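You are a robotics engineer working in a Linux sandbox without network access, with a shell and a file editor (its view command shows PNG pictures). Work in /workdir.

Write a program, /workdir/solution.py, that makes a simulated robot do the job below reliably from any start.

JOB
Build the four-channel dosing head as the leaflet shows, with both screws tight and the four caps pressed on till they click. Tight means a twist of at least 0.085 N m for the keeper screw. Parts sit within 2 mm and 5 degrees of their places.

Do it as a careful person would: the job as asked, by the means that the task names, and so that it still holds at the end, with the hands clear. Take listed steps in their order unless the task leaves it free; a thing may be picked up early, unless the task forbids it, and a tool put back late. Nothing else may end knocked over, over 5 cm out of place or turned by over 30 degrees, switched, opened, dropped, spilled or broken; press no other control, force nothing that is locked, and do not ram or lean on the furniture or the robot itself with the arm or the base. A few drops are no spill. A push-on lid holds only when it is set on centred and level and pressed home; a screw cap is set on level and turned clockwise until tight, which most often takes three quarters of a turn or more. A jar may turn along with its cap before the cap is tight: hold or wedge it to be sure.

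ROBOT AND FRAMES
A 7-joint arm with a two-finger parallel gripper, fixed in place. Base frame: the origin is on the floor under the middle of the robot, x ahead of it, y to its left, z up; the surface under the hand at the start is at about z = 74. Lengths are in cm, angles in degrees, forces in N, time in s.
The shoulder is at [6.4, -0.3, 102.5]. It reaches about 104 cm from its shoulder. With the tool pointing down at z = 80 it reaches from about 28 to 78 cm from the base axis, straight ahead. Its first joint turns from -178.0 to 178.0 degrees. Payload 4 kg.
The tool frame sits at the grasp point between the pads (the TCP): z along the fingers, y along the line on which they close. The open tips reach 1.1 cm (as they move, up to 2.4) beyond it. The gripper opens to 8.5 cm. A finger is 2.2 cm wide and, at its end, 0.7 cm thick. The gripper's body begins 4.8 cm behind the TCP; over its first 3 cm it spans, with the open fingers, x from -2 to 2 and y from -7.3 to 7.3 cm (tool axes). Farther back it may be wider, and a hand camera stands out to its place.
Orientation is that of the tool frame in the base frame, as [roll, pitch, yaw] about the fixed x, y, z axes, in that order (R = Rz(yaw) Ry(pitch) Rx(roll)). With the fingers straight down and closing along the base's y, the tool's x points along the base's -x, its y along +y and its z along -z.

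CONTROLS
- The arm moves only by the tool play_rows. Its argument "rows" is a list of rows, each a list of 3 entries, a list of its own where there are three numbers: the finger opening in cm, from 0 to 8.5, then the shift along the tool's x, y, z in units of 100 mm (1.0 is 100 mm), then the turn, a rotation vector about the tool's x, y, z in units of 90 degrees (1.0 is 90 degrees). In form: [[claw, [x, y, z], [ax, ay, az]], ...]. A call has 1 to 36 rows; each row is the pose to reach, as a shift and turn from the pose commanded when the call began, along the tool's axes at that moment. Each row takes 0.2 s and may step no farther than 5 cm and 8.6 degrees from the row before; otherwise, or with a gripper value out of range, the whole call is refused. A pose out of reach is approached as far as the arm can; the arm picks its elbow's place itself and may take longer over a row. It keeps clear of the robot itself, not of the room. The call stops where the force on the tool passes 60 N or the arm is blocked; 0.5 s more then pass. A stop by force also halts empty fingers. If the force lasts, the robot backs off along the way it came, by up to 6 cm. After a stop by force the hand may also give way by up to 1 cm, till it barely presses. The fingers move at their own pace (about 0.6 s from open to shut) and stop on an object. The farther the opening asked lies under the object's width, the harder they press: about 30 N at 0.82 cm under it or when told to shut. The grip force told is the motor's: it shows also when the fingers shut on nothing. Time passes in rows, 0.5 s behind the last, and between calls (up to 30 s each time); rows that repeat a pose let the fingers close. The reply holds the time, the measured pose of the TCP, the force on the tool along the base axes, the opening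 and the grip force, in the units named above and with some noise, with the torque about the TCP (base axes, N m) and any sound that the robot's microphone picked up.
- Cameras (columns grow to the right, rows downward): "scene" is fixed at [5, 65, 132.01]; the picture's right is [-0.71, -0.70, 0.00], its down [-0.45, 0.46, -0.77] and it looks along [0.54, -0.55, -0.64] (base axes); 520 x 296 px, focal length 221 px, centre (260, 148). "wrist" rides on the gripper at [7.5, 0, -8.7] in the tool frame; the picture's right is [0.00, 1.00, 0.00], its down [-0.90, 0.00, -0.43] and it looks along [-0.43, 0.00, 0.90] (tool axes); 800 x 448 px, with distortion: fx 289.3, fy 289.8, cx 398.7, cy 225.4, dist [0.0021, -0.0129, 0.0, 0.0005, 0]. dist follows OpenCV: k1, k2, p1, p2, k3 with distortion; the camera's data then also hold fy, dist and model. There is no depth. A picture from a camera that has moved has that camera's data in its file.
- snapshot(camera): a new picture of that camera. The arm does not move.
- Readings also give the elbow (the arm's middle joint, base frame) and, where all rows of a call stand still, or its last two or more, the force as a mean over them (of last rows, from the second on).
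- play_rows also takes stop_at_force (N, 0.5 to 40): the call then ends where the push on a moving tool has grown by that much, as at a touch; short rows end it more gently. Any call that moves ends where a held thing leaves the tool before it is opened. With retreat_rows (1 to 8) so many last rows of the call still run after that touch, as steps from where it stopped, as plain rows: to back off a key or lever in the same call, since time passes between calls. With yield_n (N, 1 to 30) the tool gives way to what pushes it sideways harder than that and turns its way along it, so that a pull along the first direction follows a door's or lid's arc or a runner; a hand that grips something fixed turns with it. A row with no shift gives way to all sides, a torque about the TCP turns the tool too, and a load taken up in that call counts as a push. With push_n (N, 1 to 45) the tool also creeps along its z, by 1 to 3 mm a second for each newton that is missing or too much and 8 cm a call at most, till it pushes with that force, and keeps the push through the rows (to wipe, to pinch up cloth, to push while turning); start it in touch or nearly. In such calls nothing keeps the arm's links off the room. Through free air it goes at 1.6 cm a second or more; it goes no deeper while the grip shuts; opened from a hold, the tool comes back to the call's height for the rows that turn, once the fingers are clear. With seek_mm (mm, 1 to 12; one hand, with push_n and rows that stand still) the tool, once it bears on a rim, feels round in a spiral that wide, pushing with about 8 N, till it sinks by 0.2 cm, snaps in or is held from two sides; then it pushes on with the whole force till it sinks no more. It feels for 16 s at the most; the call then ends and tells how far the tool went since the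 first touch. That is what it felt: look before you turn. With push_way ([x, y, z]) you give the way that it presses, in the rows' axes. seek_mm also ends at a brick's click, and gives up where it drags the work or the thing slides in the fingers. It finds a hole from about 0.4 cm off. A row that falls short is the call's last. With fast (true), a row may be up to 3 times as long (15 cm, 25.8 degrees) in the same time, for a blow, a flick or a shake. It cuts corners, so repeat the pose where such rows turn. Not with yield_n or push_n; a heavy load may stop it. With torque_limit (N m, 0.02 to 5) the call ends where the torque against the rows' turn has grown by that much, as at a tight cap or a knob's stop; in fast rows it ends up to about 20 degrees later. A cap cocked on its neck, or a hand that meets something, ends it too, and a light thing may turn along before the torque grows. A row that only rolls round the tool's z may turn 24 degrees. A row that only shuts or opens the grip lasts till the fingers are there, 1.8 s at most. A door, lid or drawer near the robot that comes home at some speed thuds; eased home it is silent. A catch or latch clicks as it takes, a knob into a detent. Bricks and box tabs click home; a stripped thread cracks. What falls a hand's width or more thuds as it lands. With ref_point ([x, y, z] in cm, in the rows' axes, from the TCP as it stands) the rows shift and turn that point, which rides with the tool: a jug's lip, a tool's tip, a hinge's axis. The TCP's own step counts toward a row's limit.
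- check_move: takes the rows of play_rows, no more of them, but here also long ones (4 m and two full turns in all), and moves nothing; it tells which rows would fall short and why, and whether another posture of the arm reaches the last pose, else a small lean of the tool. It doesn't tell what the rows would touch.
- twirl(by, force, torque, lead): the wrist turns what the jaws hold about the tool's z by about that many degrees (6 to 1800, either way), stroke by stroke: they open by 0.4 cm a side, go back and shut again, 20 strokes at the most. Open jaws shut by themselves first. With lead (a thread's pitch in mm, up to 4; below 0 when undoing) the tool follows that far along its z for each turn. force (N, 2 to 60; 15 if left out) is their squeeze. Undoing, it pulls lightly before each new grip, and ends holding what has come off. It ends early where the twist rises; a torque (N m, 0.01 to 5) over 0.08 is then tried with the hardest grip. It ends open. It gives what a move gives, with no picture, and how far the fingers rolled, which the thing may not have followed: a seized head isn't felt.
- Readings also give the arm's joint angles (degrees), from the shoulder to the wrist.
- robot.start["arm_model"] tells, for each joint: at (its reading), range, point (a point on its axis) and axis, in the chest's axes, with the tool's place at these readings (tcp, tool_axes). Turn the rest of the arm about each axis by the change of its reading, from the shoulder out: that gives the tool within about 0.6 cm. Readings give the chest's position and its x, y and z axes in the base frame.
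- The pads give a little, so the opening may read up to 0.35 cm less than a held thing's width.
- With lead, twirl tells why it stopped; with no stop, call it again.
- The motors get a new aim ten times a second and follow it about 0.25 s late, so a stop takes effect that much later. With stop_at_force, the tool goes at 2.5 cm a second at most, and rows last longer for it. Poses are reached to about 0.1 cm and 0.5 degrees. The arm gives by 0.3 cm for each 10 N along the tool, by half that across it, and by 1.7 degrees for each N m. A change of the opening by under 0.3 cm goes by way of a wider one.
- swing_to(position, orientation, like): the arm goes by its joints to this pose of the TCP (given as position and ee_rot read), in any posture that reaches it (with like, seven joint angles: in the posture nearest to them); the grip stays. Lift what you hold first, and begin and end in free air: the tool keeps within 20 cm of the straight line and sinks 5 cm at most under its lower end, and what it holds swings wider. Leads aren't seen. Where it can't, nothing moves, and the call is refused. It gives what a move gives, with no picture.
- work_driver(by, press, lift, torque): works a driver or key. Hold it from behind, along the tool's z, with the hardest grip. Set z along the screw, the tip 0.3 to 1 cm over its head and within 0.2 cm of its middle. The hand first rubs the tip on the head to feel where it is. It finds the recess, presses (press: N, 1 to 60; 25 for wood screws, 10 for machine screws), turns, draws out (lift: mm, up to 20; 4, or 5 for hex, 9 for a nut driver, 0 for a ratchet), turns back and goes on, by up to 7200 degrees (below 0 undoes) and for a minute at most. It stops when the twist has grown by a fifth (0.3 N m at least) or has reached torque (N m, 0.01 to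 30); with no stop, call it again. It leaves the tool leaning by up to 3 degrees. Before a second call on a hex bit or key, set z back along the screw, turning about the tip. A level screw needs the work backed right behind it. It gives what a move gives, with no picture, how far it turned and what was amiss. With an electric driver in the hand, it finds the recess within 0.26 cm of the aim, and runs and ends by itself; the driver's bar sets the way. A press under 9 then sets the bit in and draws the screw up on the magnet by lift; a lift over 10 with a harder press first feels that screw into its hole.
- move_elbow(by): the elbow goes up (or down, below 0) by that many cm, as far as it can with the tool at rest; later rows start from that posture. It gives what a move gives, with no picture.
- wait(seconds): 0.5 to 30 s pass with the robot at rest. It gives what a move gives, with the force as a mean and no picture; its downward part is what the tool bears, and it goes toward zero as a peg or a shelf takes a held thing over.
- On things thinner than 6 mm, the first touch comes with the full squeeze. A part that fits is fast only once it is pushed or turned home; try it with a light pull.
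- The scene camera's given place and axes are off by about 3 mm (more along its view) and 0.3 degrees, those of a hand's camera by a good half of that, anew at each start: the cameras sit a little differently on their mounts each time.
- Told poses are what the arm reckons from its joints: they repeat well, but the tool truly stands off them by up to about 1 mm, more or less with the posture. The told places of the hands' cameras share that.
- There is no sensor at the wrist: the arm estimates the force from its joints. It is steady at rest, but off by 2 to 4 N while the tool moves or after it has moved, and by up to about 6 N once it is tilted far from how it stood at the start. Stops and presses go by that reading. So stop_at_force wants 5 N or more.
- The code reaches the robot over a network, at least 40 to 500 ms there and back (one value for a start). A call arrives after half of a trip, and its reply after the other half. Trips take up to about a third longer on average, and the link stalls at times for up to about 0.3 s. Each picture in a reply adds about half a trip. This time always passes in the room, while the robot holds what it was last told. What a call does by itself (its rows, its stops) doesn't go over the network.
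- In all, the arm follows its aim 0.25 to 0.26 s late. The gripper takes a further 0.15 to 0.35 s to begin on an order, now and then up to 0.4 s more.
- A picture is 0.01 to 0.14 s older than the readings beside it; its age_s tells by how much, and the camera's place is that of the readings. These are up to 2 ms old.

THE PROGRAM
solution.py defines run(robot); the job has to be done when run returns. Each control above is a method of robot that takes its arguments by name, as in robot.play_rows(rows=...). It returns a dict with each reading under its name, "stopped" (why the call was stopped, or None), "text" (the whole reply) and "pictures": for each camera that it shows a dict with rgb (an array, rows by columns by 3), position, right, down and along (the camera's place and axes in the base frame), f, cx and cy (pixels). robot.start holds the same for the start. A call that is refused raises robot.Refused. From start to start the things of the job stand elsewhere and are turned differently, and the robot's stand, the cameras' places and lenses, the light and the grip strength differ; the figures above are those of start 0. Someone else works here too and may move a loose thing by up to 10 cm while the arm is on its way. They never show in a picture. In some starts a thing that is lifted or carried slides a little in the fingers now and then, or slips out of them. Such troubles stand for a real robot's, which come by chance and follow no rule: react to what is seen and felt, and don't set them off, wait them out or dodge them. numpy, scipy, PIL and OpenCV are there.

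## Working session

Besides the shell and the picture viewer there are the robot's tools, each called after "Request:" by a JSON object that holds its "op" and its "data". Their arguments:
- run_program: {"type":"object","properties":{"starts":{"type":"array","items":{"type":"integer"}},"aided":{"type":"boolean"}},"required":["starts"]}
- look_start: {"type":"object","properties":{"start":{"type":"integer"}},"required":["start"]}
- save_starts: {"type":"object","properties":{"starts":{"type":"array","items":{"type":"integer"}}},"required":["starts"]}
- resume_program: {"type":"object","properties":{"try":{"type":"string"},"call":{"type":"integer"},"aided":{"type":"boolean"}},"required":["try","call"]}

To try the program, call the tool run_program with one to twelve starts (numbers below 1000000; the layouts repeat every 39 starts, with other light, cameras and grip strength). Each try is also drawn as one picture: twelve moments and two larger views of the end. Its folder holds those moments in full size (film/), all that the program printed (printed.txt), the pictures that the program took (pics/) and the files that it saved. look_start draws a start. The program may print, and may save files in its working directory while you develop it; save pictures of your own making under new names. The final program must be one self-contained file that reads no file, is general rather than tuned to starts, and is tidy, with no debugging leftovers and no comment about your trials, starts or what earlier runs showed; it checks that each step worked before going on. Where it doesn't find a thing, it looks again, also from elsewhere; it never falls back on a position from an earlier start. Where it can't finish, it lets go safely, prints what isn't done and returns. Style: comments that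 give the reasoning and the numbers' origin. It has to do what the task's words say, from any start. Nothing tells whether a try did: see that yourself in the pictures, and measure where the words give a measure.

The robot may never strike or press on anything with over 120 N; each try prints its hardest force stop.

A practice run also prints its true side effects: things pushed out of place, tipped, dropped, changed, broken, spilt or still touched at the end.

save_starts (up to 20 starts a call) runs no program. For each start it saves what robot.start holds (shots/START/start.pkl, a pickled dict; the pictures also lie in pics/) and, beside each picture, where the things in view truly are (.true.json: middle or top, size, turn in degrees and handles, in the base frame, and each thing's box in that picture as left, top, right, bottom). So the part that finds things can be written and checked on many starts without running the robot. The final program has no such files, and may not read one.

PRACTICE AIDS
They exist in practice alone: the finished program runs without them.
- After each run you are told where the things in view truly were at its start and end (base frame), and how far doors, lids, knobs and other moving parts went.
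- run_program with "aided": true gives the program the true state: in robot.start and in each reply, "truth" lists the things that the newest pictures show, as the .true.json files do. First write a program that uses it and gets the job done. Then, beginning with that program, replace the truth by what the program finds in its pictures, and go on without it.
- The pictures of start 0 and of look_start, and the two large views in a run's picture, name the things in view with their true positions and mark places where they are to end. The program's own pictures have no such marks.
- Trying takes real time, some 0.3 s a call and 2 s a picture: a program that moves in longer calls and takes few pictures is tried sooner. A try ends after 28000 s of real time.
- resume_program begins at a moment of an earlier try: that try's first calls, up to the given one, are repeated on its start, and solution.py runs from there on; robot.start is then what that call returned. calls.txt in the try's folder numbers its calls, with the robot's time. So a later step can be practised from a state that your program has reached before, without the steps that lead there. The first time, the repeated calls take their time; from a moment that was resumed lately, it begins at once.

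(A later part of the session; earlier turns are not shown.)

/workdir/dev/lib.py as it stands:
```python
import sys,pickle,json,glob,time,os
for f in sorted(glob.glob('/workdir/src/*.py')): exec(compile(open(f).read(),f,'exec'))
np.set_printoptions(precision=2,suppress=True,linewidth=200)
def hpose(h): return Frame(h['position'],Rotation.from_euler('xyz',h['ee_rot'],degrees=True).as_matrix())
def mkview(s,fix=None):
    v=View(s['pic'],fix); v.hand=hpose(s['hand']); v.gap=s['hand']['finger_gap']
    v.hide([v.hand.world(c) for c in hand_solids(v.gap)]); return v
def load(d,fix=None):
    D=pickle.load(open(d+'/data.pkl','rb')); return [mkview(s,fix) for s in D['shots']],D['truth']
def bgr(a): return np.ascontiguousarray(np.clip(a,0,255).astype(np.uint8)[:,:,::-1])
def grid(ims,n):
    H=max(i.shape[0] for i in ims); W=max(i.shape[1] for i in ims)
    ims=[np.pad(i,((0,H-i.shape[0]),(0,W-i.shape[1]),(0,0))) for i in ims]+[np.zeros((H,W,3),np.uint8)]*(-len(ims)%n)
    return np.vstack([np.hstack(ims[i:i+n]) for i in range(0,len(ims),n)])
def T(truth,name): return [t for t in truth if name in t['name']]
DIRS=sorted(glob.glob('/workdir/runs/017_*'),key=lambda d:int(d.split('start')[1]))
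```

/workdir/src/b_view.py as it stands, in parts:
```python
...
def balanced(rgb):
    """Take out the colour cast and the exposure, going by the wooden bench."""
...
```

```bash
cd /workdir; cut -c1-200 runs/018_start2/log.txt
```

```text
  34 c11  p4   touch [np.float64(83.24168134038828)] [0.2, -0.1, 1.2] [53.49 -0.13 83.19]
  48 c14  p5   touch [np.float64(83.24168134038828), np.float64(83.23167412604046)] [0.2, -0.1, 1.5] [53.49 -0.13 83.19]
  48 c14  p5   cal 0.8819762122598354 [53.48 -0.06 83.24] -90.05439738839152 [-0.07  0.09  0.01] [ 0.07 -0.04  0.21]
  78 c30  p13  == mount blue barrel -4.5
  78 c30  p13  grip (90, 14, 0.0) 9.21
  87 c32  p14  above 1.0 [66.78 14.96 82.14] [0. 0. 0.]
  90 c34  p15  both 0.97 [66.8  14.96 82.21] [0. 0. 0.]
  90 c34  p15       TRUE-est [-0.    0.14 -0.16] top 82.1 tilt 0 vs 0.0
  93 c35  p15  land [[0.01, 0.02, -0.04]] [-0.2 -0.  -0.2]
  97 c37  p15  gripped 1.48 [ 0.31 -0.02  1.3 ] [-0.1, 0.2, -0.7]
 103 c40  p16  held 1.0 [-0.03  0.    0.  ] [ 0. -0. -0.] gap 1.48
 103 c40  p16       TRUE-est [-0.01  0.09 -0.21] top 99.1 tilt 0 vs 0.2
 106 c42  p17  stand 0.99 [-0.   -0.03  0.  ] -0.05
 109 c43  p17  land [[0.01, -0.02, -0.03]] [-0.  -0.2  0.2]
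 109 c44  p18       TRUE-est [ 0.03  0.14 -0.07] top 91.2 tilt 0 vs 0.2
 122 c46  p18  down 0.1 [-1.4, -0.8, -0.1] stopped in row 29: the force on the tool changed by as much as was asked; the commanded pose now lies on the row's line, as far along as the tool got
 126 c49  p19  seated 1.0 [-0.    0.02  0.22]
 126 c49  p19       TRUE-est [-0.01  0.06 -0.3 ] top 84.9 tilt 0 vs 0.0
 126 c49  p19  == mount yellow barrel -1.5
 126 c49  p19  grip (290, 32, 0.0) 12.02
 133 c51  p20  above 1.0 [64.84 26.35 82.15] [0. 0. 0.]
 136 c53  p21  both 1.0 [64.83 26.34 82.19] [0. 0. 0.]
 136 c53  p21       TRUE-est [ 0.07 -0.04 -0.14] top 82.1 tilt 0 vs 0.0
 144 c56  p21  land [[-0.02, 0.08, 0.04], [0.07, 0.01, -0.05], [-0.03, -0.09, -0.0]] [ 0.  -0.  -0.1]
 148 c58  p21  gripped 1.48 [0.51 0.05 1.71] [-0.7, 1.8, 1.4]
 158 c61  p22  held 0.1 [-0.07  0.04 -0.02] [0. 0. 0.] gap 1.48
 158 c61  p22       TRUE-est [-0.03  0.02 -0.16] top 99.1 tilt 0 vs 0.1
 162 c63  p23  stand 0.93 [0.04 0.01 0.  ] 0.07
 167 c65  p23  land [[-0.05, -0.03, 0.04], [0.01, -0.01, -0.01]] [-0.   0.2 -0.1]
 167 c66  p24       TRUE-est [-0.07 -0.01 -0.15] top 91.2 tilt 0 vs 0.2
 179 c68  p24  down 0.13 [1.3, 1.9, 0.5] stopped in row 29: the force on the tool changed by as much as was asked; the commanded pose now lies on the row's line, as far along as the tool got
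 183 c71  p25  seated 0.65 [ 0.08 -0.04  0.18]
 183 c71  p25       TRUE-est [ 0.05  0.14 -0.27] top 84.9 tilt 0 vs 0.0
 183 c71  p25  == mount yellow barrel 1.5
 183 c71  p25  grip (90, 7, 0.0) 15.16
 187 c73  p26  above 1.0 [65.51 22.49 82.16] [0. 0. 0.]
 190 c75  p27  both 1.0 [65.5  22.49 82.26] [0. 0. 0.]
 190 c75  p27       TRUE-est [-0.    0.01 -0.21] top 82.1 tilt 0 vs 0.0
 193 c76  p27  land [[-0.01, -0.01, 0.03]] [-0.   0.1  0. ]
 197 c78  p27  gripped 1.48 [0.1  0.06 1.22] [-0.9, 0.6, -0.5]
 207 c81  p28  held 0.94 [ 0.02  0.   -0.22] [-0. -0.  0.] gap 1.48
 207 c81  p28       TRUE-est [-0.02 -0.11  0.01] top 99.1 tilt 1 vs 0.1
 211 c83  p29  stand 0.97 [-0.06  0.01  0.  ] -0.03
 219 c86  p29  land [[0.09, -0.04, 0.0], [-0.05, -0.01, -0.05], [0.04, -0.01, 0.02]] [-0.  -0.2  0. ]
 219 c87  p30       TRUE-est [ 0.03 -0.11 -0.01] top 91.3 tilt 1 vs 0.2
 231 c89  p30  down -0.04 [-1.2, 2.2, 0.1] stopped in row 28: the force on the tool changed by as much as was asked; the commanded pose now lies on the row's line, as far along as the tool got
 235 c92  p31  seated 1.0 [0.   0.01 0.09]
 235 c92  p31       TRUE-est [ 0.    0.06 -0.17] top 84.9 tilt 0 vs 0.0
 235 c92  p31  == mount blue barrel 4.5
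 235 c92  p31  grip (300, 7, 0.0) 12.75
 239 c94  p32  above 1.0 [66.1  18.73 82.13] [0. 0. 0.]
 242 c96  p33  both 0.9 [66.11 18.76 82.28] [0. 0. 0.]
 242 c96  p33       TRUE-est [ 0.09  0.04 -0.23] top 82.1 tilt 0 vs 0.0
 245 c97  p33  land [[-0.01, -0.01, -0.05]] [-0.  0.  0.]
 250 c99  p33  gripped 1.48 [0.14 0.01 1.18] [0.0, 0.7, 0.0]
 257 c102 p34  held 1.0 [-0.03 -0.01 -0.01] [-0. -0.  0.] gap 1.48
 257 c102 p34       TRUE-est [ 0.11  0.04 -0.18] top 99.2 tilt 1 vs 0.2
 260 c104 p35  stand 0.96 [-0.06  0.01  0.  ] 0.08
 266 c106 p35  land [[0.01, -0.05, 0.01], [0.01, -0.01, 0.03]] [-0.3  0.1  0.4]
 266 c107 p36       TRUE-est [ 0.02  0.01 -0.1 ] top 91.1 tilt 1 vs 0.3
 278 c109 p36  down 0.13 [-0.4, 0.4, 0.0] stopped in row 28: the force on the tool changed by as much as was asked; the commanded pose now lies on the row's line, as far along as the tool got
 282 c112 p37  seated 1.0 [ 0.   -0.01  0.23]
 282 c112 p37       TRUE-est [ 0.03  0.06 -0.32] top 84.9 tilt 0 vs 0.0
 282 c112 p37  == mount keeper plate 0
 282 c112 p37  grip (180, 0, 0.0) 0.8
 292 c114 p38  above 0.98 [42.48 27.78 74.83] [  0.8   1.2 -77.3]
 294 c116 p39  both 0.97 [42.48 27.8  74.76] [  0.1   0.9 -77.3]
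 294 c116 p39       TRUE-est [ 0.02  0.1  -0.16] top 74.6 tilt 0 vs 0.8
 302 c119 p39  land [[0.0, -0.03, 0.03], [0.0, 0.04, -0.06], [-0.04, -0.05, -0.01]] [ 0.   0.3 -0. ]
 306 c121 p39  gripped 3.0 [-0.03 -0.04  1.78] [0.1, 1.8, -0.5]
 316 c124 p40  held 0.94 [-0.1   0.05 -0.03] [ 0.9 -0.6 -0. ] gap 3.0
 316 c124 p40       TRUE-est [ 0.01  0.05 -0.17] top 92.0 tilt 1 vs 1.3
 320 c126 p41  stand 0.66 [-0.02  0.04  0.  ] -0.11
 328 c129 p41  land [[-0.03, 0.0, 0.03], [0.06, 0.01, 0.01], [-0.02, -0.04, -0.01]] [-0.4 -0.2 -0.2]
 328 c130 p42       TRUE-est [ 0.05  0.   -0.2 ] top 85.8 tilt 1 vs 0.4
 331 c131 p42  down 1.55 [-1.0, 0.4, -0.6] stopped in row 9: the force on the tool changed by as much as was asked; the commanded pose now lies on the row's line, as far along as the tool got
 336 c132 p42     > play_rows the tool went since the first touch: [-0.18, 0.16, -1.41] / stopped in row 3: it sank and bears again, or is held from two sides; the commanded pose is now the measured o
 336 c132 p42  seek ['chest position: [-0.0, 0.01, 102.48]', 'chest axes: [[1.0, 0.0, 0.0], [0.0, 1.0, 0.0], [0.0, 0.0, 1.0]]', 'stopped in row 3: it sank and bears again, or is held from two sides; t
 338 c133 p42  down 0.12 [-2.5, 0.1, 5.9] None
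 342 c136 p43  seated 0.81 [-0.06 -0.01  0.12]
 342 c136 p43       TRUE-est [ 0.02  0.1  -0.15] top 84.1 tilt 0 vs 0.0
 342 c136 p43  == mount screw -6.9
 342 c136 p43  grip (320, 7, 0.0) 0.37
 347 c138 p44  above 1.0 [ 68.45 -38.49  76.14] [0. 0. 0.]
 350 c140 p45  both 1.0 [ 68.46 -38.47  76.18] [0. 0. 0.]
 350 c140 p45       TRUE-est [ 0.04  0.07 -0.13] top 76.1 tilt 0 vs 0.0
 358 c143 p45  land [[0.05, 0.0, -0.0], [-0.09, -0.01, -0.0], [0.06, -0.04, -0.04]] [ 0.  -0.1  0. ]
 362 c145 p45  gripped 0.97 [ 0.19 -0.03  1.65] [0.4, 1.9, 0.9]
 370 c148 p46  held 0.56 [0.   0.01 0.07] [ 0. -0. -0.] gap 0.97
 370 c148 p46       TRUE-est [-0.05 -0.06 -0.22] top 93.6 tilt 3 vs 0.1
 374 c150 p47  stand 0.98 [0.01 0.01 0.  ] 0.16
 381 c153 p47  land [[-0.04, 0.0, 0.01], [0.06, -0.01, 0.01], [-0.04, 0.0, -0.03]] [-0.1 -0.  -0.3]
 381 c154 p48       TRUE-est [-0.02 -0.02 -0.17] top 86.5 tilt 3 vs 0.1
 386 c155 p48  down 0.14 [-0.9, 0.6, 0.6] stopped in row 17: the force on the tool changed by as much as was asked; the commanded pose now lies on the row's line, as far along as the tool got
 390 c158 p49  seated 0.62 [ 0.01 -0.04  0.3 ]
 390 c158 p49       TRUE-est [ 0.05  0.07 -0.28] top 85.2 tilt 0 vs 0.0
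 390 c158 p49  == mount screw 6.9
 390 c158 p49  grip (20, 0, 0.0) 17.17
 394 c160 p50  above 1.0 [ 53.16 -18.4   76.14] [0. 0. 0.]
 398 c162 p51  both 0.94 [ 53.16 -18.44  76.21] [0. 0. 0.]
 398 c162 p51       TRUE-est [ 0.04  0.04 -0.16] top 76.1 tilt 0 vs 0.0
 406 c165 p51  land [[-0.05, 0.0, 0.02], [0.0, -0.05, -0.03], [-0.02, 0.06, -0.01]] [ 0.2 -0.  -0.1]
 410 c167 p51  gripped 1.01 [-0.02 -0.02  1.66] [-1.2, -0.7, -0.5]
 416 c170 p52  held 0.61 [-0.01  0.01  0.04] [ 0. -0. -0.] gap 1.01
 416 c170 p52       TRUE-est [-0.03  0.11 -0.09] top 93.7 tilt 3 vs 0.2
 420 c172 p53  stand 0.88 [-0.    0.02  0.  ] 0.1
 426 c174 p53  land [[-0.04, 0.01, 0.05], [0.01, 0.01, -0.04]] [ 0.1  0.4 -0.1]
 426 c175 p54       TRUE-est [ 0.    0.07 -0.07] top 86.5 tilt 2 vs 0.4
 431 c176 p54  down 0.07 [-0.6, 0.3, 0.1] stopped in row 18: the force on the tool changed by as much as was asked; the commanded pose now lies on the row's line, as far along as the tool got
 434 c179 p55  seated 0.78 [ 0.   -0.01  0.06]
 434 c179 p55       TRUE-est [ 0.04  0.06 -0.05] top 85.2 tilt 0 vs 0.0
 434 c179 p55  == driver
 434 c179 p55  grip (0, 7, 0.0) 14.88
 440 c181 p56  above 0.93 [ 46.27 -22.86  85.04] [0.  0.  1.7]
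 443 c183 p57  both 0.89 [ 46.26 -22.85  85.07] [0.  0.  1.7]
 443 c183 p57       TRUE-est [0.14 0.05 0.02] top 85.1 tilt 1 vs 0.0
 450 c186 p57  land [[-0.05, -0.01, 0.03], [0.05, 0.02, 0.03], [-0.0, 0.04, 0.01]] [-0.2 -0.1 -0. ]
 456 c188 p57  gripped 1.81 [0.23 0.01 0.24] [-0.6, 0.7, 1.3]
 460 c191 p58  tip 0.0 [-1.07  0.04 10.95]
 465 c193 p59  stand 0.82 [-0.01 -0.04  0.  ] -0.01
 470 c195 p59  land [[0.01, 0.04, 0.02], [-0.02, 0.02, 0.01]] [ 0.2 -0.  -0.1]
 533 c196 p59     > work_driver stopped: the bit has found no recess
 533 c196 p59  drive -6.9 the bit has found no recess 0.0 [-6.72  0.63  1.9 ] [-31.8, 58.3, -89.0, 83.6, 55.4, 91.1, 79.4]
 535 c198 p60       TRUE [('keeper screw', [53.5, -6.9, 84.2], [83.1, 85.2], 91.0, 0), ('keeper screw', [53.5, 6.9, 84.1], [83.1, 85.2], 130.0, 0)]
 542 c200 p61  stand 0.87 [-0.04 -0.04  0.  ] -0.25
 545 c201 p61  land [[0.01, -0.03, -0.02]] [ 0.4  0.2 -0.1]
 608 c202 p61     > work_driver stopped: the bit has found no recess
 608 c202 p61  drive 6.9 the bit has found no recess 0.0 [7.32 0.37 1.85] [-36.9, 36.3, -46.3, 83.6, 23.9, 72.3, 103.9]
 610 c204 p62       TRUE [('keeper screw', [53.5, -6.9, 84.1], [83.1, 85.2], -77.0, 0), ('keeper screw', [53.5, 6.9, 84.1], [83.1, 85.2], 130.0, 0)]
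 616 c206 p63  stand 0.87 [-0.    0.04  0.  ] 0.14
 624 c209 p63  land [[-0.03, 0.02, -0.01], [0.05, 0.0, 0.04], [0.0, 0.01, -0.03]] [ 0.3 -0.4 -0.3]
 681 c210 p63  drive -6.9 None 686.0 [-6.79  2.02  0.5 ] [27.8, 35.0, 33.3, 81.2, -17.9, 73.1, -174.1]
 697 c211 p63     > work_driver stopped: the bit has slid off the head
 697 c211 p63  drive -6.9 the bit has slid off the head 822.0 [-7.58  2.27 -0.74] [-9.7, 34.1, -32.1, 86.5, 23.4, 63.9, -96.9]
 699 c213 p64       TRUE [('keeper screw', [53.5, -6.9, 84.1], [83.1, 85.2], -77.0, 0), ('keeper screw', [53.5, 6.9, 84.1], [83.1, 85.2], 89.0, 0)]
 705 c215 p65  tip 0.0 [-1.07  0.04 10.95]
 713 c218 p65  land [[-0.1, 0.04, -0.05], [0.05, 0.06, 0.01], [0.01, -0.05, 0.01]] [ 0.   0.  -0.3]
 720 c219 p65  driver down [-0.03 -0.    0.06]
 724 c222 p66       TRUE [('green hex driver', [46.3, -22.8, 79.7], [74.3, 85.1], 2.0, 2)]
 724 c222 p66  == mount blue plunger -4.5
 724 c222 p66  grip (80, 14, 0.0) 7.2
 729 c224 p67  above 1.0 [ 61.32 -27.2   80.83] [0. 0. 0.]
 732 c226 p68  both 0.86 [ 61.31 -27.21  80.9 ] [0. 0. 0.]
 732 c226 p68       TRUE-est [ 0.09  0.11 -0.1 ] top 82.8 tilt 0 vs 0.0
 740 c229 p68  land [[0.02, 0.04, 0.0], [-0.01, -0.06, 0.0], [-0.06, 0.03, 0.03]] [-0.2  0.1  0. ]
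 744 c231 p68  gripped 1.48 [0.28 0.01 1.52] [-0.1, 0.1, -0.6]
 751 c234 p69  held 0.9 [-0.03 -0.    0.17] [ 0.2 -0.4  0. ] gap 1.48
 751 c234 p69       TRUE-est [ 0.05  0.06 -0.27] top 100.0 tilt 1 vs 0.9
 754 c236 p70  stand 1.0 [ 0.06 -0.02  0.  ] -0.04
 760 c238 p70  land [[-0.05, 0.04, 0.03], [-0.01, -0.01, 0.0]] [-0.1  0.2 -0.1]
 760 c239 p71       TRUE-est [ 0.03  0.12 -0.29] top 93.4 tilt 0 vs 0.2
 771 c241 p71  down 0.15 [-0.9, 0.3, 0.2] stopped in row 24: the force on the tool changed by as much as was asked; the commanded pose now lies on the row's line, as far along as the tool got
 775 c244 p72  seated 0.61 [-0.   -0.1   0.08]
 775 c244 p72       TRUE-est [ 0.01  0.06 -0.22] top 88.0 tilt 0 vs 0.0
 775 c244 p72  == mount yellow plunger -1.5
 775 c244 p72  grip (350, 32, 0.0) 11.22
 781 c246 p73  above 1.0 [ 61.65 -23.37  80.83] [0. 0. 0.]
 783 c248 p74  both 1.0 [ 61.64 -23.38  80.82] [0. 0. 0.]
 783 c248 p74       TRUE-est [ 0.06  0.08 -0.02] top 82.8 tilt 0 vs 0.0
 791 c251 p74  land [[0.03, 0.02, 0.02], [-0.08, 0.0, -0.04], [0.06, 0.04, 0.04]] [ 0.3 -0.2  0.2]
 795 c253 p74  gripped 1.48 [0.34 0.   1.91] [0.8, 3.5, 1.8]
 803 c256 p75  held 1.0 [-0.06  0.04  0.01] [ 0.  0. -0.] gap 1.48
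 803 c256 p75       TRUE-est [ 0.    0.19 -0.1 ] top 100.0 tilt 1 vs 0.4
 806 c258 p76  stand 0.87 [ 0.12 -0.01  0.  ] 0.15
 814 c261 p76  land [[-0.02, -0.11, -0.02], [-0.0, 0.06, -0.0], [-0.01, 0.01, 0.01]] [-0.2  0.1  0.1]
 814 c262 p77       TRUE-est [ 0.02  0.2  -0.08] top 93.6 tilt 0 vs 0.2
 825 c264 p77  down -0.07 [0.6, -0.8, 3.9] None
 829 c267 p78  seated 0.55 [ 0.07 -0.03  0.17]
 829 c267 p78       TRUE-est [ 0.04  0.13 -0.3 ] top 88.0 tilt 0 vs 0.0
 829 c267 p78  == mount yellow plunger 1.5
 829 c267 p78  grip (310, 14, 0.0) 1.91
 836 c269 p79  above 1.0 [ 62.07 -19.59  80.83] [0. 0. 0.]
 839 c271 p80  both 0.91 [ 62.05 -19.6   80.88] [0. 0. 0.]
 839 c271 p80       TRUE-est [ 0.05 -0.   -0.08] top 82.8 tilt 0 vs 0.0
 842 c272 p80  land [[-0.02, 0.01, -0.02]] [-0.  -0.3  0. ]
 847 c274 p80  gripped 1.48 [0.3  0.04 1.45] [0.3, 0.2, 0.8]
 853 c277 p81  held 1.0 [-0.05 -0.01 -0.05] [ 0.2 -0.3 -0. ] gap 1.48
 853 c277 p81       TRUE-est [ 0.03 -0.03 -0.05] top 99.8 tilt 1 vs 0.4
 856 c279 p82  stand 0.76 [-0.09  0.04  0.  ] -0.15
 864 c282 p82  land [[-0.07, 0.03, 0.06], [0.03, 0.02, -0.02], [0.0, 0.02, -0.01]] [-0.1  0.2 -0.2]
 864 c283 p83       TRUE-est [ 0.09 -0.01  0.  ] top 93.7 tilt 1 vs 0.2
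 875 c285 p83  down -0.06 [-1.5, 0.2, 3.3] None
 879 c288 p84  seated 0.47 [-0.    0.04  0.06]
 879 c288 p84       TRUE-est [ 0.08  0.06 -0.2 ] top 88.0 tilt 0 vs 0.0
 879 c288 p84  == mount blue plunger 4.5
 879 c288 p84  grip (40, 7, 0.0) 1.71
 885 c290 p85  above 1.0 [ 60.92 -31.02  80.83] [0. 0. 0.]
 888 c292 p86  both 0.96 [ 60.92 -31.03  80.93] [0. 0. 0.]
 888 c292 p86       TRUE-est [ 0.08  0.13 -0.13] top 82.8 tilt 0 vs 0.0
 896 c295 p86  land [[-0.07, 0.01, 0.04], [-0.03, 0.05, -0.02], [-0.01, -0.02, -0.07]] [ 0.2  0.3 -0.1]
 900 c297 p86  gripped 1.48 [0.16 0.02 1.32] [1.1, 1.0, 0.1]
 909 c300 p87  held 1.0 [ 0.04 -0.01 -0.16] [ 0.3 -0.5 -0. ] gap 1.48
 909 c300 p87       TRUE-est [ 0.02 -0.11  0.03] top 99.9 tilt 0 vs 0.4
 913 c302 p88  stand 0.88 [-0.04  0.02  0.  ] 0.06
 918 c304 p88  land [[0.01, 0.07, -0.03], [-0.02, -0.02, 0.02]] [-0.1 -0.   0.1]
 918 c305 p89       TRUE-est [-0.02 -0.1   0.03] top 93.7 tilt 1 vs 0.1
 929 c307 p89  down -0.17 [0.9, 0.1, 2.2] None
 933 c310 p90  seated 0.71 [0.   0.03 0.01]
 933 c310 p90       TRUE-est [-0.01 -0.04 -0.15] top 88.0 tilt 0 vs 0.0
 933 c310 p90  == mount drive bar 0
 933 c310 p90  grip (180, 0, 0.0) 0.98
 942 c312 p91  above 0.71 [40.1   5.55 76.05] [  1.7  -2.  -87.6]
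 944 c314 p92  both 0.68 [40.07  5.57 76.2 ] [  0.2  -0.  -87.5]
 944 c314 p92       TRUE-est [ 0.03  0.13 -0.  ] top 76.2 tilt 0 vs 0.2
 950 c316 p92  land [[0.0, -0.03, 0.02], [-0.01, 0.03, -0.05]] [0.  0.  0.1]
 954 c318 p92  gripped 2.39 [-0.   -0.02  1.47] [0.9, 0.5, -0.3]
 963 c321 p93  held 0.71 [-0.2   0.06 -0.03] [ 2.8 -1.8  0.3] gap 2.39
 963 c321 p93       TRUE-est [0.09 0.03 0.03] top 92.5 tilt 0 vs 3.4
 967 c323 p94  stand 0.0 [0. 0. 0.] 0.0
 970 c324 p94  land [[-0.01, 0.01, 0.03]] [0.1 0.  0. ]
 970 c325 p95       TRUE-est [ 0.11  0.07 -0.05] top 91.3 tilt 3 vs 0.1
 979 c327 p95  down 0.1 [-0.5, 2.4, -0.5] stopped in row 14: the force on the tool changed by as much as was asked; the commanded pose now lies on the row's line, as far along as the tool got
 983 c330 p96  seated 0.82 [-0.07  0.08  0.01]
 983 c330 p96       TRUE-est [-0.06 -0.01 -0.05] top 87.1 tilt 0 vs 0.0
 983 c330 p96  == mount cap -4.5
 983 c330 p96  grip (350, 0, 0.0) 0.03
 988 c332 p97  above 1.0 [ 38.64 -15.17  75.54] [0. 0. 0.]
 991 c334 p98  both 1.0 [ 38.64 -15.15  75.58] [0. 0. 0.]
 991 c334 p98       TRUE-est [ 0.06  0.05 -0.13] top 75.5 tilt 0 vs 0.0
 999 c337 p98  land [[0.04, 0.02, -0.01], [-0.03, -0.03, 0.0], [-0.05, 0.03, 0.07]] [-0.3  0.2 -0.2]
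1003 c339 p98  gripped 1.6 [-0.02 -0.01  1.38] [1.0, 0.0, 0.1]
1009 c342 p99  held 1.0 [-0.04 -0.04 -0.21] [ 0.  0. -0.] gap 1.6
1009 c342 p99       TRUE-est [ 0.07 -0.08  0.17] top 92.9 tilt 1 vs 0.1
1013 c344 p100 stand 0.96 [-0.    0.02  0.  ] 0.11
1016 c345 p100 land [[-0.03, 0.0, 0.08]] [-0.  -0.1  0.4]
1016 c346 p101      TRUE-est [ 0.07 -0.14  0.15] top 90.1 tilt 1 vs 0.1
1021 c347 p101 down 0.6 [0.1, 0.8, 0.1] stopped in row 15: the force on the tool changed by as much as was asked; the commanded pose now lies on the row's line, as far along as the tool got
1024 c348 p101    > play_rows the tool went since the first touch: [-0.06, -0.01, -0.68] / heard: snap / stopped in row 3: it sank and bears again, or is held from two sides; the commanded pose is now
1024 c348 p101 seek ['chest axes: [[1.0, 0.0, 0.0], [0.0, 1.0, 0.0], [0.0, 0.0, 1.0]]', 'heard: snap', 'stopped in row 3: it sank and bears again, or is held from two sides; the commanded pose is now 
1025 c349 p101 down -0.14 [-0.5, 0.9, 3.4] None
1028 c352 p102 seated 0.62 [-0.01  0.02 -0.11]
1028 c352 p102      TRUE-est [-0.   -0.05  0.13] top 88.6 tilt 0 vs 0.0
1039 c355 p102 pressed 0.01 [-1.9, 0.5, 10.1] False
1040 c356 p102 == mount cap -1.5
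1040 c356 p102 grip (300, 0, 0.0) 0.09
1045 c358 p103 above 1.0 [ 58.64 -39.47  75.53] [0. 0. 0.]
1048 c360 p104 both 0.97 [ 58.63 -39.48  75.54] [0. 0. 0.]
1048 c360 p104      TRUE-est [ 0.07  0.08 -0.09] top 75.5 tilt 0 vs 0.0
1056 c363 p104 land [[0.03, 0.02, 0.03], [0.05, 0.01, 0.0], [-0.06, -0.05, 0.02]] [-0.1 -0.1 -0.4]
1060 c365 p104 gripped 1.56 [-0.03  0.09  1.39] [1.0, 0.4, 0.6]
1068 c368 p105 held 1.0 [-0.05  0.01 -0.07] [-0.  0. -0.] gap 1.56
1068 c368 p105      TRUE-est [ 0.07 -0.09  0.01] top 92.8 tilt 0 vs 0.4
1071 c370 p106 stand 0.88 [-0.    0.03  0.  ] 0.08
1079 c373 p106 land [[-0.04, 0.01, 0.01], [0.02, -0.05, 0.01], [0.03, 0.08, -0.03]] [-0.3 -0.  -0.2]
1079 c374 p107      TRUE-est [ 0.02 -0.06  0.03] top 90.1 tilt 0 vs 0.3
1085 c375 p107    > play_rows heard: snap
1086 c376 p107 down -0.01 [0.4, 0.3, 3.6] None
1090 c379 p108 seated 0.51 [-0.01  0.04 -0.13]
1090 c379 p108      TRUE-est [-0.02 -0.05  0.15] top 88.6 tilt 0 vs 0.0
1100 c382 p108 pressed -0.0 [-2.1, 0.0, 10.7] False
1102 c383 p108 == mount cap 1.5
1102 c383 p108 grip (340, 7, 0.0) 0.36
1106 c385 p109 above 1.0 [ 74.09 -27.6   75.54] [0. 0. 0.]
1109 c387 p110 both 0.98 [ 74.08 -27.61  75.59] [0. 0. 0.]
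1109 c387 p110      TRUE-est [ 0.02  0.01 -0.14] top 75.5 tilt 0 vs 0.0
1116 c390 p110 land [[0.08, -0.07, 0.05], [-0.06, 0.1, -0.05], [0.01, -0.03, 0.02]] [ 0.4 -0.  -0.1]
1121 c392 p110 gripped 1.6 [0.16 0.03 1.41] [-0.1, 1.7, 0.3]
1127 c395 p111 held 1.0 [-0.    0.02 -0.18] [-0.  0. -0.] gap 1.6
1127 c395 p111      TRUE-est [ 0.02 -0.13  0.1 ] top 93.1 tilt 0 vs 0.1
1130 c397 p112 stand 0.93 [0.   0.04 0.  ] -0.0
1138 c400 p112 land [[-0.0, 0.08, 0.03], [-0.02, -0.07, -0.03], [-0.02, 0.06, 0.04]] [-0.5 -0.1 -0.2]
1138 c401 p113      TRUE-est [-0.04 -0.07  0.11] top 90.1 tilt 0 vs 0.5
1144 c402 p113    > play_rows heard: snap
1145 c403 p113 down -0.12 [0.2, 2.0, 1.8] None
1149 c406 p114 seated 0.47 [-0.    0.01 -0.03]
1149 c406 p114      TRUE-est [ 0.01 -0.04  0.04] top 88.6 tilt 0 vs 0.0
1159 c409 p114 pressed -0.0 [-0.8, 0.4, 10.8] False
1161 c410 p114 == mount cap 4.5
1161 c410 p114 grip (330, 0, 0.0) 0.12
1164 c412 p115 above 1.0 [ 70.38 -22.24  75.54] [0. 0. 0.]
1168 c414 p116 both 0.91 [ 70.35 -22.26  75.64] [0. 0. 0.]
1168 c414 p116      TRUE-est [ 0.05  0.06 -0.19] top 75.5 tilt 0 vs 0.0
1175 c417 p116 land [[-0.04, -0.04, -0.07], [0.02, 0.06, 0.05], [-0.02, 0.0, 0.0]] [ 0. -0. -0.]
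1180 c419 p116 gripped 0.0 [-0.04  0.02  1.35] [-0.5, 1.4, -1.2]
1214 c437 p124 grip (350, 0, 0.0) 4.75
1221 c439 p125 above 0.96 [ 67.07 -29.71  75.54] [0. 0. 0.]
1224 c441 p126 both 0.97 [ 67.06 -29.72  75.58] [0. 0. 0.]
1224 c441 p126      TRUE-est [ 0.04  0.02 -0.13] top 75.5 tilt 0 vs 0.0
1231 c444 p126 land [[-0.08, -0.02, -0.02], [-0.02, -0.05, -0.02], [-0.01, 0.01, 0.06]] [ 0.1 -0.1 -0.1]
1236 c446 p126 gripped 1.6 [ 0.01 -0.01  1.36] [0.9, 0.7, 0.1]
1243 c449 p127 held 0.68 [-0.04  0.01  0.03] [-0. -0.  0.] gap 1.6
1243 c449 p127      TRUE-est [-0.03  0.05 -0.08] top 93.0 tilt 1 vs 0.4
1246 c451 p128 stand 0.97 [0. 0. 0.] 0.07
1254 c454 p128 land [[0.01, 0.06, -0.02], [-0.03, -0.03, 0.07], [0.0, -0.02, 0.0]] [-0.   0.1 -0.1]
1254 c455 p129      TRUE-est [ 0.02  0.04 -0.13] top 89.9 tilt 1 vs 0.1
1259 c456 p129    > play_rows heard: snap
1259 c456 p129 down 0.12 [1.2, 0.7, 0.2] stopped in row 20: the force on the tool changed by as much as was asked; the commanded pose now lies on the row's line, as far along as the tool got
1263 c459 p130 seated 0.8 [0.01 0.05 0.14]
1263 c459 p130      TRUE-est [-0.03  0.07 -0.13] top 88.6 tilt 0 vs 0.0
1274 c462 p130 pressed 0.01 [0.4, 0.1, 1.1] False
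```

```bash
cd /workdir; cut -c1-260 runs/018_start1/log.txt | tail -62
```

```text
 160 c79  p27  land [[-0.02, 0.0, 0.09]] [ 0.1  0.2 -0.1]
 164 c81  p27  gripped 1.44 [0.42 0.03 1.69] [-1.7, -1.6, 1.1]
 170 c84  p28  held 0.78 [ 0.01 -0.01  0.33] [-0. -0. -0.] gap 1.44
 170 c84  p28       TRUE-est [ 0.11 -0.22 -0.52] top 99.0 tilt 1 vs 0.2
 173 c86  p29  stand 0.91 [-0.06  0.01  0.  ] -0.25
 175 c87  p29  land [[-0.01, -0.02, -0.08]] [ 0.   0.4 -0. ]
 175 c88  p30       TRUE-est [ 0.07 -0.19 -0.52] top 90.9 tilt 1 vs 0.4
 186 c90  p30  down 0.48 [-1.4, -0.5, 1.9] stopped in row 28: the force on the tool changed by as much as was asked; the commanded pose now lies on the row's line, as far along as the tool got
 189 c93  p31  seated 0.79 [-0.07 -0.06  0.18]
 189 c93  p31       TRUE-est [ 0.1  -0.14 -0.27] top 84.9 tilt 0 vs 0.0
 189 c93  p31  == mount blue barrel 4.5
 189 c93  p31  grip (130, 20, 0.0) 18.88
 195 c95  p32  above 0.97 [30.98 69.09 82.14] [0. 0. 0.]
 197 c97  p33  both 0.82 [30.98 69.11 82.12] [0. 0. 0.]
 197 c97  p33       TRUE-est [ 0.12 -0.01 -0.07] top 82.1 tilt 0 vs 0.0
 203 c100 p33  land [[-0.12, -0.01, -0.01], [0.03, 0.04, 0.0], [0.02, 0.02, -0.03]] [-0.  -0.1 -0.1]
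 207 c102 p33  gripped 1.44 [ 0.34 -0.02  1.4 ] [-1.1, -2.5, 1.1]
 216 c105 p34  held 0.94 [ 0.05 -0.01  0.66] [-0.  0.  0.] gap 1.44
 216 c105 p34       TRUE-est [ 0.04 -0.07 -0.75] top 99.1 tilt 0 vs 0.3
 219 c107 p35  stand 1.0 [-0.09 -0.    0.  ] -0.19
 223 c109 p35  land [[-0.07, -0.03, 0.02], [0.0, 0.02, 0.04]] [ 0.4  0.  -0. ]
 223 c110 p36       TRUE-est [-0.03 -0.06 -0.7 ] top 90.6 tilt 1 vs 0.4
 228 c111 p36  down 5.04 [1.3, -1.8, 2.0] stopped in row 20: the force on the tool changed by as much as was asked; the commanded pose now lies on the row's line, as far along as the tool got
 234 c112 p36     > play_rows the tool went since the first touch: [-0.05, 0.01, -0.82] / stopped in row 3: it sank and bears again, or is held from two sides; the commanded pose is now the measured one
 234 c112 p36  seek ['chest position: [0.02, -0.0, 102.47]', 'chest axes: [[1.0, 0.0, 0.0], [0.0, 1.0, 0.0], [0.0, 0.0, 1.0]]', 'stopped in row 3: it sank and bears again, or is held from two sides; the commanded pose is now the measured one'] 2.16
 237 c113 p36  down 0.69 [-1.9, 0.9, 2.2] stopped in row 12: the force on the tool changed by as much as was asked; the commanded pose now lies on the row's line, as far along as the tool got
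 243 c116 p37  held 0.93 [-0.01 -0.01  0.03] [ 0.  0. -0.] gap 1.44
 243 c116 p37       TRUE-est [-0.07  0.09 -0.77] top 98.5 tilt 1 vs 0.1
 246 c118 p38  stand 1.0 [-0.11  0.03  0.  ] -0.27
 252 c121 p38  land [[-0.03, 0.05, -0.04], [0.02, -0.06, 0.02], [-0.04, 0.09, -0.02]] [0.1 0.  0.1]
 252 c122 p39       TRUE-est [-0.08  0.09 -0.76] top 90.6 tilt 1 vs 0.1
 256 c123 p39  down 5.27 [0.9, -1.2, 0.0] stopped in row 20: the force on the tool changed by as much as was asked; the commanded pose now lies on the row's line, as far along as the tool got
 260 c124 p39     > play_rows the tool went since the first touch: [0.38, -0.34, -2.1] / stopped in row 3: it sank and bears again, or is held from two sides; the commanded pose is now the measured one
 260 c124 p39  seek ['chest position: [0.02, -0.0, 102.47]', 'chest axes: [[1.0, 0.0, 0.0], [0.0, 1.0, 0.0], [0.0, 0.0, 1.0]]', 'stopped in row 3: it sank and bears again, or is held from two sides; the commanded pose is now the measured one'] 3.18
 262 c125 p39  down 2.49 [-1.9, 0.0, -2.6] stopped in row 7: the force on the tool changed by as much as was asked; the commanded pose now lies on the row's line, as far along as the tool got
 268 c128 p40  held 0.93 [0.01 0.   0.02] [-0. -0.  0.] gap 1.44
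 268 c128 p40       TRUE-est [-0.11  0.09 -0.7 ] top 98.6 tilt 3 vs 0.1
 270 c130 p41  stand 1.0 [-0.07  0.03  0.  ] -0.14
 276 c133 p41  land [[-0.01, -0.04, 0.01], [0.01, 0.04, -0.05], [-0.06, -0.04, 0.02]] [ 0.1  0.1 -0.3]
 276 c134 p42       TRUE-est [-0.12  0.08 -0.72] top 90.6 tilt 2 vs 0.1
 281 c135 p42  down 5.28 [-0.5, -2.9, 0.8] stopped in row 19: the force on the tool changed by as much as was asked; the commanded pose now lies on the row's line, as far along as the tool got
 289 c136 p42     > play_rows the tool went since the first touch: [0.41, -0.29, -2.53] / stopped in row 3: it sank and bears again, or is held from two sides; the commanded pose is now the measured one
 289 c136 p42  seek ['chest position: [0.02, -0.0, 102.47]', 'chest axes: [[1.0, 0.0, 0.0], [0.0, 1.0, 0.0], [0.0, 0.0, 1.0]]', 'stopped in row 3: it sank and bears again, or is held from two sides; the commanded pose is now the measured one'] 2.7
 293 c137 p42  down 0.68 [-2.6, 1.1, -0.4] stopped in row 16: the force on the tool changed by as much as was asked; the commanded pose now lies on the row's line, as far along as the tool got
 299 c140 p43  held 1.0 [ 0.   -0.    0.07] [ 0.  0. -0.] gap 1.44
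 299 c140 p43       TRUE-est [ 0.02 -0.09 -0.75] top 98.6 tilt 1 vs 0.3
 302 c142 p44  stand 1.0 [-0.12 -0.01  0.  ] 0.06
 308 c145 p44  land [[-0.06, 0.0, 0.03], [0.02, -0.05, -0.04], [0.01, 0.0, -0.02]] [-0.1  0.1 -0.2]
 308 c146 p45       TRUE-est [ 0.1  -0.08 -0.75] top 90.6 tilt 1 vs 0.2
 318 c148 p45  down 0.76 [2.9, -3.1, 0.8] stopped in row 25: the force on the tool changed by as much as was asked; the commanded pose now lies on the row's line, as far along as the tool got
 335 c149 p45     > play_rows the tool went since the first touch: [0.02, -0.01, -0.04]
 335 c149 p45  seek ['the tool went since the first touch: [0.02, -0.01, -0.04]', 'chest position: [0.01, -0.03, 102.47]', 'chest axes: [[1.0, 0.0, 0.0001], [0.0, 1.0, 0.0003], [-0.0001, -0.0003, 1.0]]'] 0.72
 337 c150 p45  down 0.72 [-1.0, -0.8, 0.1] stopped in row 4: the force on the tool changed by as much as was asked; the commanded pose now lies on the row's line, as far along as the tool got
 343 c153 p46  held 1.0 [-0.01 -0.   -0.07] [ 0. -0.  0.] gap 1.44
 343 c153 p46       TRUE-est [ 0.03 -0.08 -0.75] top 98.5 tilt 0 vs 0.1
 346 c155 p47  stand 1.0 [-0.09  0.    0.  ] -0.13
 352 c158 p47  land [[0.0, -0.03, -0.07], [0.0, -0.07, 0.09], [-0.02, 0.08, -0.0]] [0.  0.1 0.2]
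 352 c159 p48       TRUE-est [-0.05  0.01 -0.64] top 90.6 tilt 0 vs 0.1
 362 c161 p48  down 0.67 [1.9, -2.6, 2.3] stopped in row 27: the force on the tool changed by as much as was asked; the commanded pose now lies on the row's line, as far along as the tool got
 379 c162 p48     > play_rows the tool went since the first touch: [0.05, 0.01, -0.02]
 379 c162 p48  seek ['the tool went since the first touch: [0.05, 0.01, -0.02]', 'chest position: [0.01, -0.03, 102.47]', 'chest axes: [[1.0, 0.0, 0.0001], [0.0, 1.0, 0.0003], [-0.0001, -0.0003, 1.0]]'] 0.64
 381 c163 p48  down 0.64 [0.1, -3.4, -1.3] stopped in row 4: the force on the tool changed by as much as was asked; the commanded pose now lies on the row's line, as far along as the tool got
```

```bash
cd /workdir; cat > dev/crop.py <<'E'
from lib import *
def shot(run,n):
    d=glob.glob('/workdir/runs/%s'%run)[0]
    s=[json.loads(l) for l in open(d+'/shots.jsonl')][n-1]
    f=d+'/pics/%03d_wrist'%s['call']; pic=json.load(open(f+'.json')); pic['rgb']=cv2.imread(f+'.png')[:,:,::-1]
    s['pic']=pic; return s
if __name__=='__main__':
    ims=[]; full='full' in sys.argv
    for a in sys.argv[1:]:
        if ':' not in a: continue
        run,ns=a.split(':')
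        for n in ns.split(','):
            im=bgr(balanced(shot(run,int(n))['pic']['rgb'].astype(np.float32)))
            ims.append(im if full else cv2.resize(im[150:330,340:460],None,fx=2.5,fy=2.5,interpolation=cv2.INTER_CUBIC))
    cv2.imwrite('/workdir/v/a.png',grid(ims,2 if full else 5))
E
cd dev; cat ../runs/018_start1/pics/*_wrist.json | head -c 900; python crop.py 018_start1:16,22,28,34 018_start2:22,28,46,69,75,99
```

```text
{"position": [37.75, 7.67, 111.92], "right": [0.0006, 1.0, 0.0008], "down": [0.9029, -0.0009, 0.4298], "along": [0.4298, 0.0005, -0.9029], "f": 289.3, "cx": 398.7, "cy": 225.4, "fy": 289.8, "dist": [0.0021, -0.0129, 0.0, 0.0005, 0], "model": "radial", "age_s": 0.019}{"position": [56.14, 29.04, 117.03], "right": [0.4984, -0.8669, 0.001], "down": [-0.812, -0.4664, 0.3508], "along": [-0.3037, -0.1758, -0.9364], "f": 289.3, "cx": 398.7, "cy": 225.4, "fy": 289.8, "dist": [0.0021, -0.0129, 0.0, 0.0005, 0], "model": "radial", "age_s": 0.044}{"position": [44.97, 46.22, 102.91], "right": [0.1798, -0.9837, 0.002], "down": [-0.8883, -0.1615, 0.43], "along": [-0.4226, -0.0791, -0.9028], "f": 289.3, "cx": 398.7, "cy": 225.4, "fy": 289.8, "dist": [0.0021, -0.0129, 0.0, 0.0005, 0], "model": "radial", "age_s": 0.016}{"position": [30.26, 43.6, 102.87], "right": [-0.1647, 0.9863, 0.0057], "down": [0.8915,Traceback (most recent call last):
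  File "/workdir/dev/crop.py", line 13, in <module>
    im=bgr(balanced(shot(run,int(n))['pic']['rgb'].astype(np.float32)))
                    ~~~~^^^^^^^^^^^^
  File "/workdir/dev/crop.py", line 5, in shot
    f=d+'/pics/%03d_wrist'%s['call']; pic=json.load(open(f+'.json')); pic['rgb']=cv2.imread(f+'.png')[:,:,::-1]
                                                    ~~~~^^^^^^^^^^^
FileNotFoundError: [Errno 2] No such file or directory: '/workdir/runs/018_start1/pics/042_wrist.json'
```

View /workdir/v/a.png

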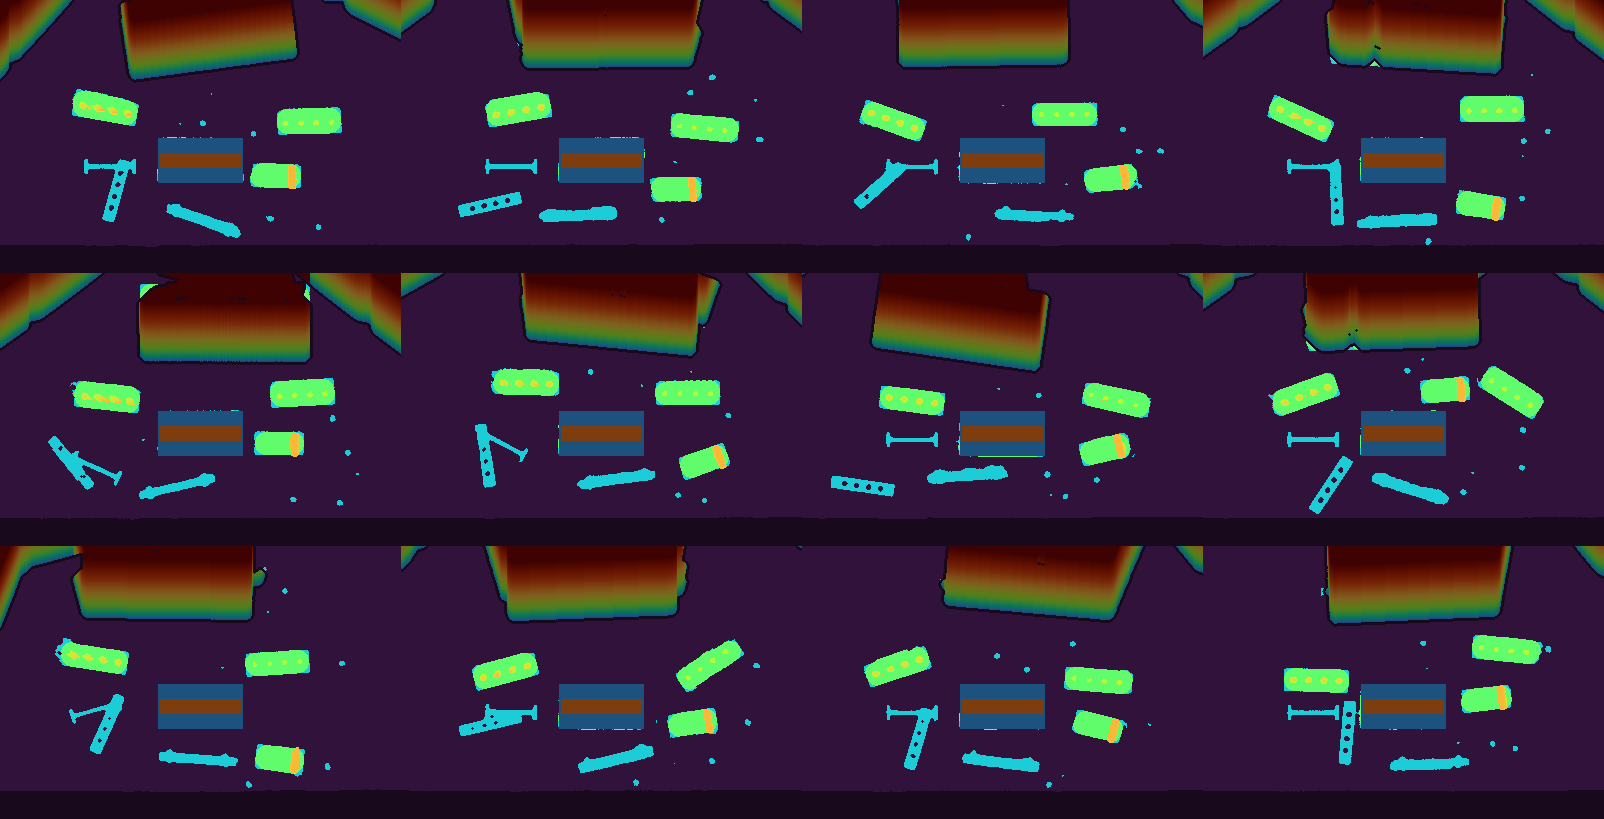

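```bash
cd /workdir; ls runs/018_start1/pics | grep png | tr '\n' ' '; python -c "
import json
print([json.loads(l)['call'] for l in open('runs/018_start1/shots.jsonl')])"; sed -n 1,6p runs/018_start1/calls.txt | cut -c1-200; du -sh runs/018_start2; df -h /workdir | tail -1
```

```text
000_scene.png 000_wrist.png 004_wrist.png 006_wrist.png 009_wrist.png 013_wrist.png 017_wrist.png 021_wrist.png 023_wrist.png 026_wrist.png 028_wrist.png 031_wrist.png 033_wrist.png 036_wrist.png 038_wrist.png 041_wrist.png 043_wrist.png 054_wrist.png 056_wrist.png 061_wrist.png 068_wrist.png 071_wrist.png 073_wrist.png 080_wrist.png 083_wrist.png 087_wrist.png 094_wrist.png 096_wrist.png 098_wrist.png 106_wrist.png 108_wrist.png 110_wrist.png 116_wrist.png 119_wrist.png 121_wrist.png 130_wrist.png 133_wrist.png 136_wrist.png 143_wrist.png 145_wrist.png 150_wrist.png 157_wrist.png 159_wrist.png 164_wrist.png 171_wrist.png 173_wrist.png 177_wrist.png 186_wrist.png 188_wrist.png 192_wrist.png [3, 5, 7, 10, 13, 16, 18, 20, 22, 24, 26, 28, 30, 32, 34, 42, 44, 48, 53, 55, 57, 63, 65, 69, 74, 76, 78, 84, 86, 88, 93, 95, 97, 105, 107, 110, 116, 118, 122, 128, 130, 134, 140, 142, 146, 153, 155, 159]
1 1.2 s play_rows
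2 9.3 s swing_to
3 9.4 s snapshot
4 12.6 s play_rows
5 12.7 s snapshot
6 18.9 s play_rows
67M	runs/018_start2
/dev/vda        252G  2.2G   79G   3% /
```

```bash
cd /workdir/dev; python - <<'E'
s=open('crop.py').read()
s=s.replace("f=d+'/pics/%03d_wrist'%s['call'];","f=sorted(glob.glob(d+'/pics/*_wrist.png'),key=lambda f:int(os.path.basename(f).split('_')[0]))[n][:-4];")
open('crop.py','w').write(s)
E
python crop.py 018_start1:16,22,28,34 018_start2:22,28,46,69,75,99
```

```text
(no output)
```

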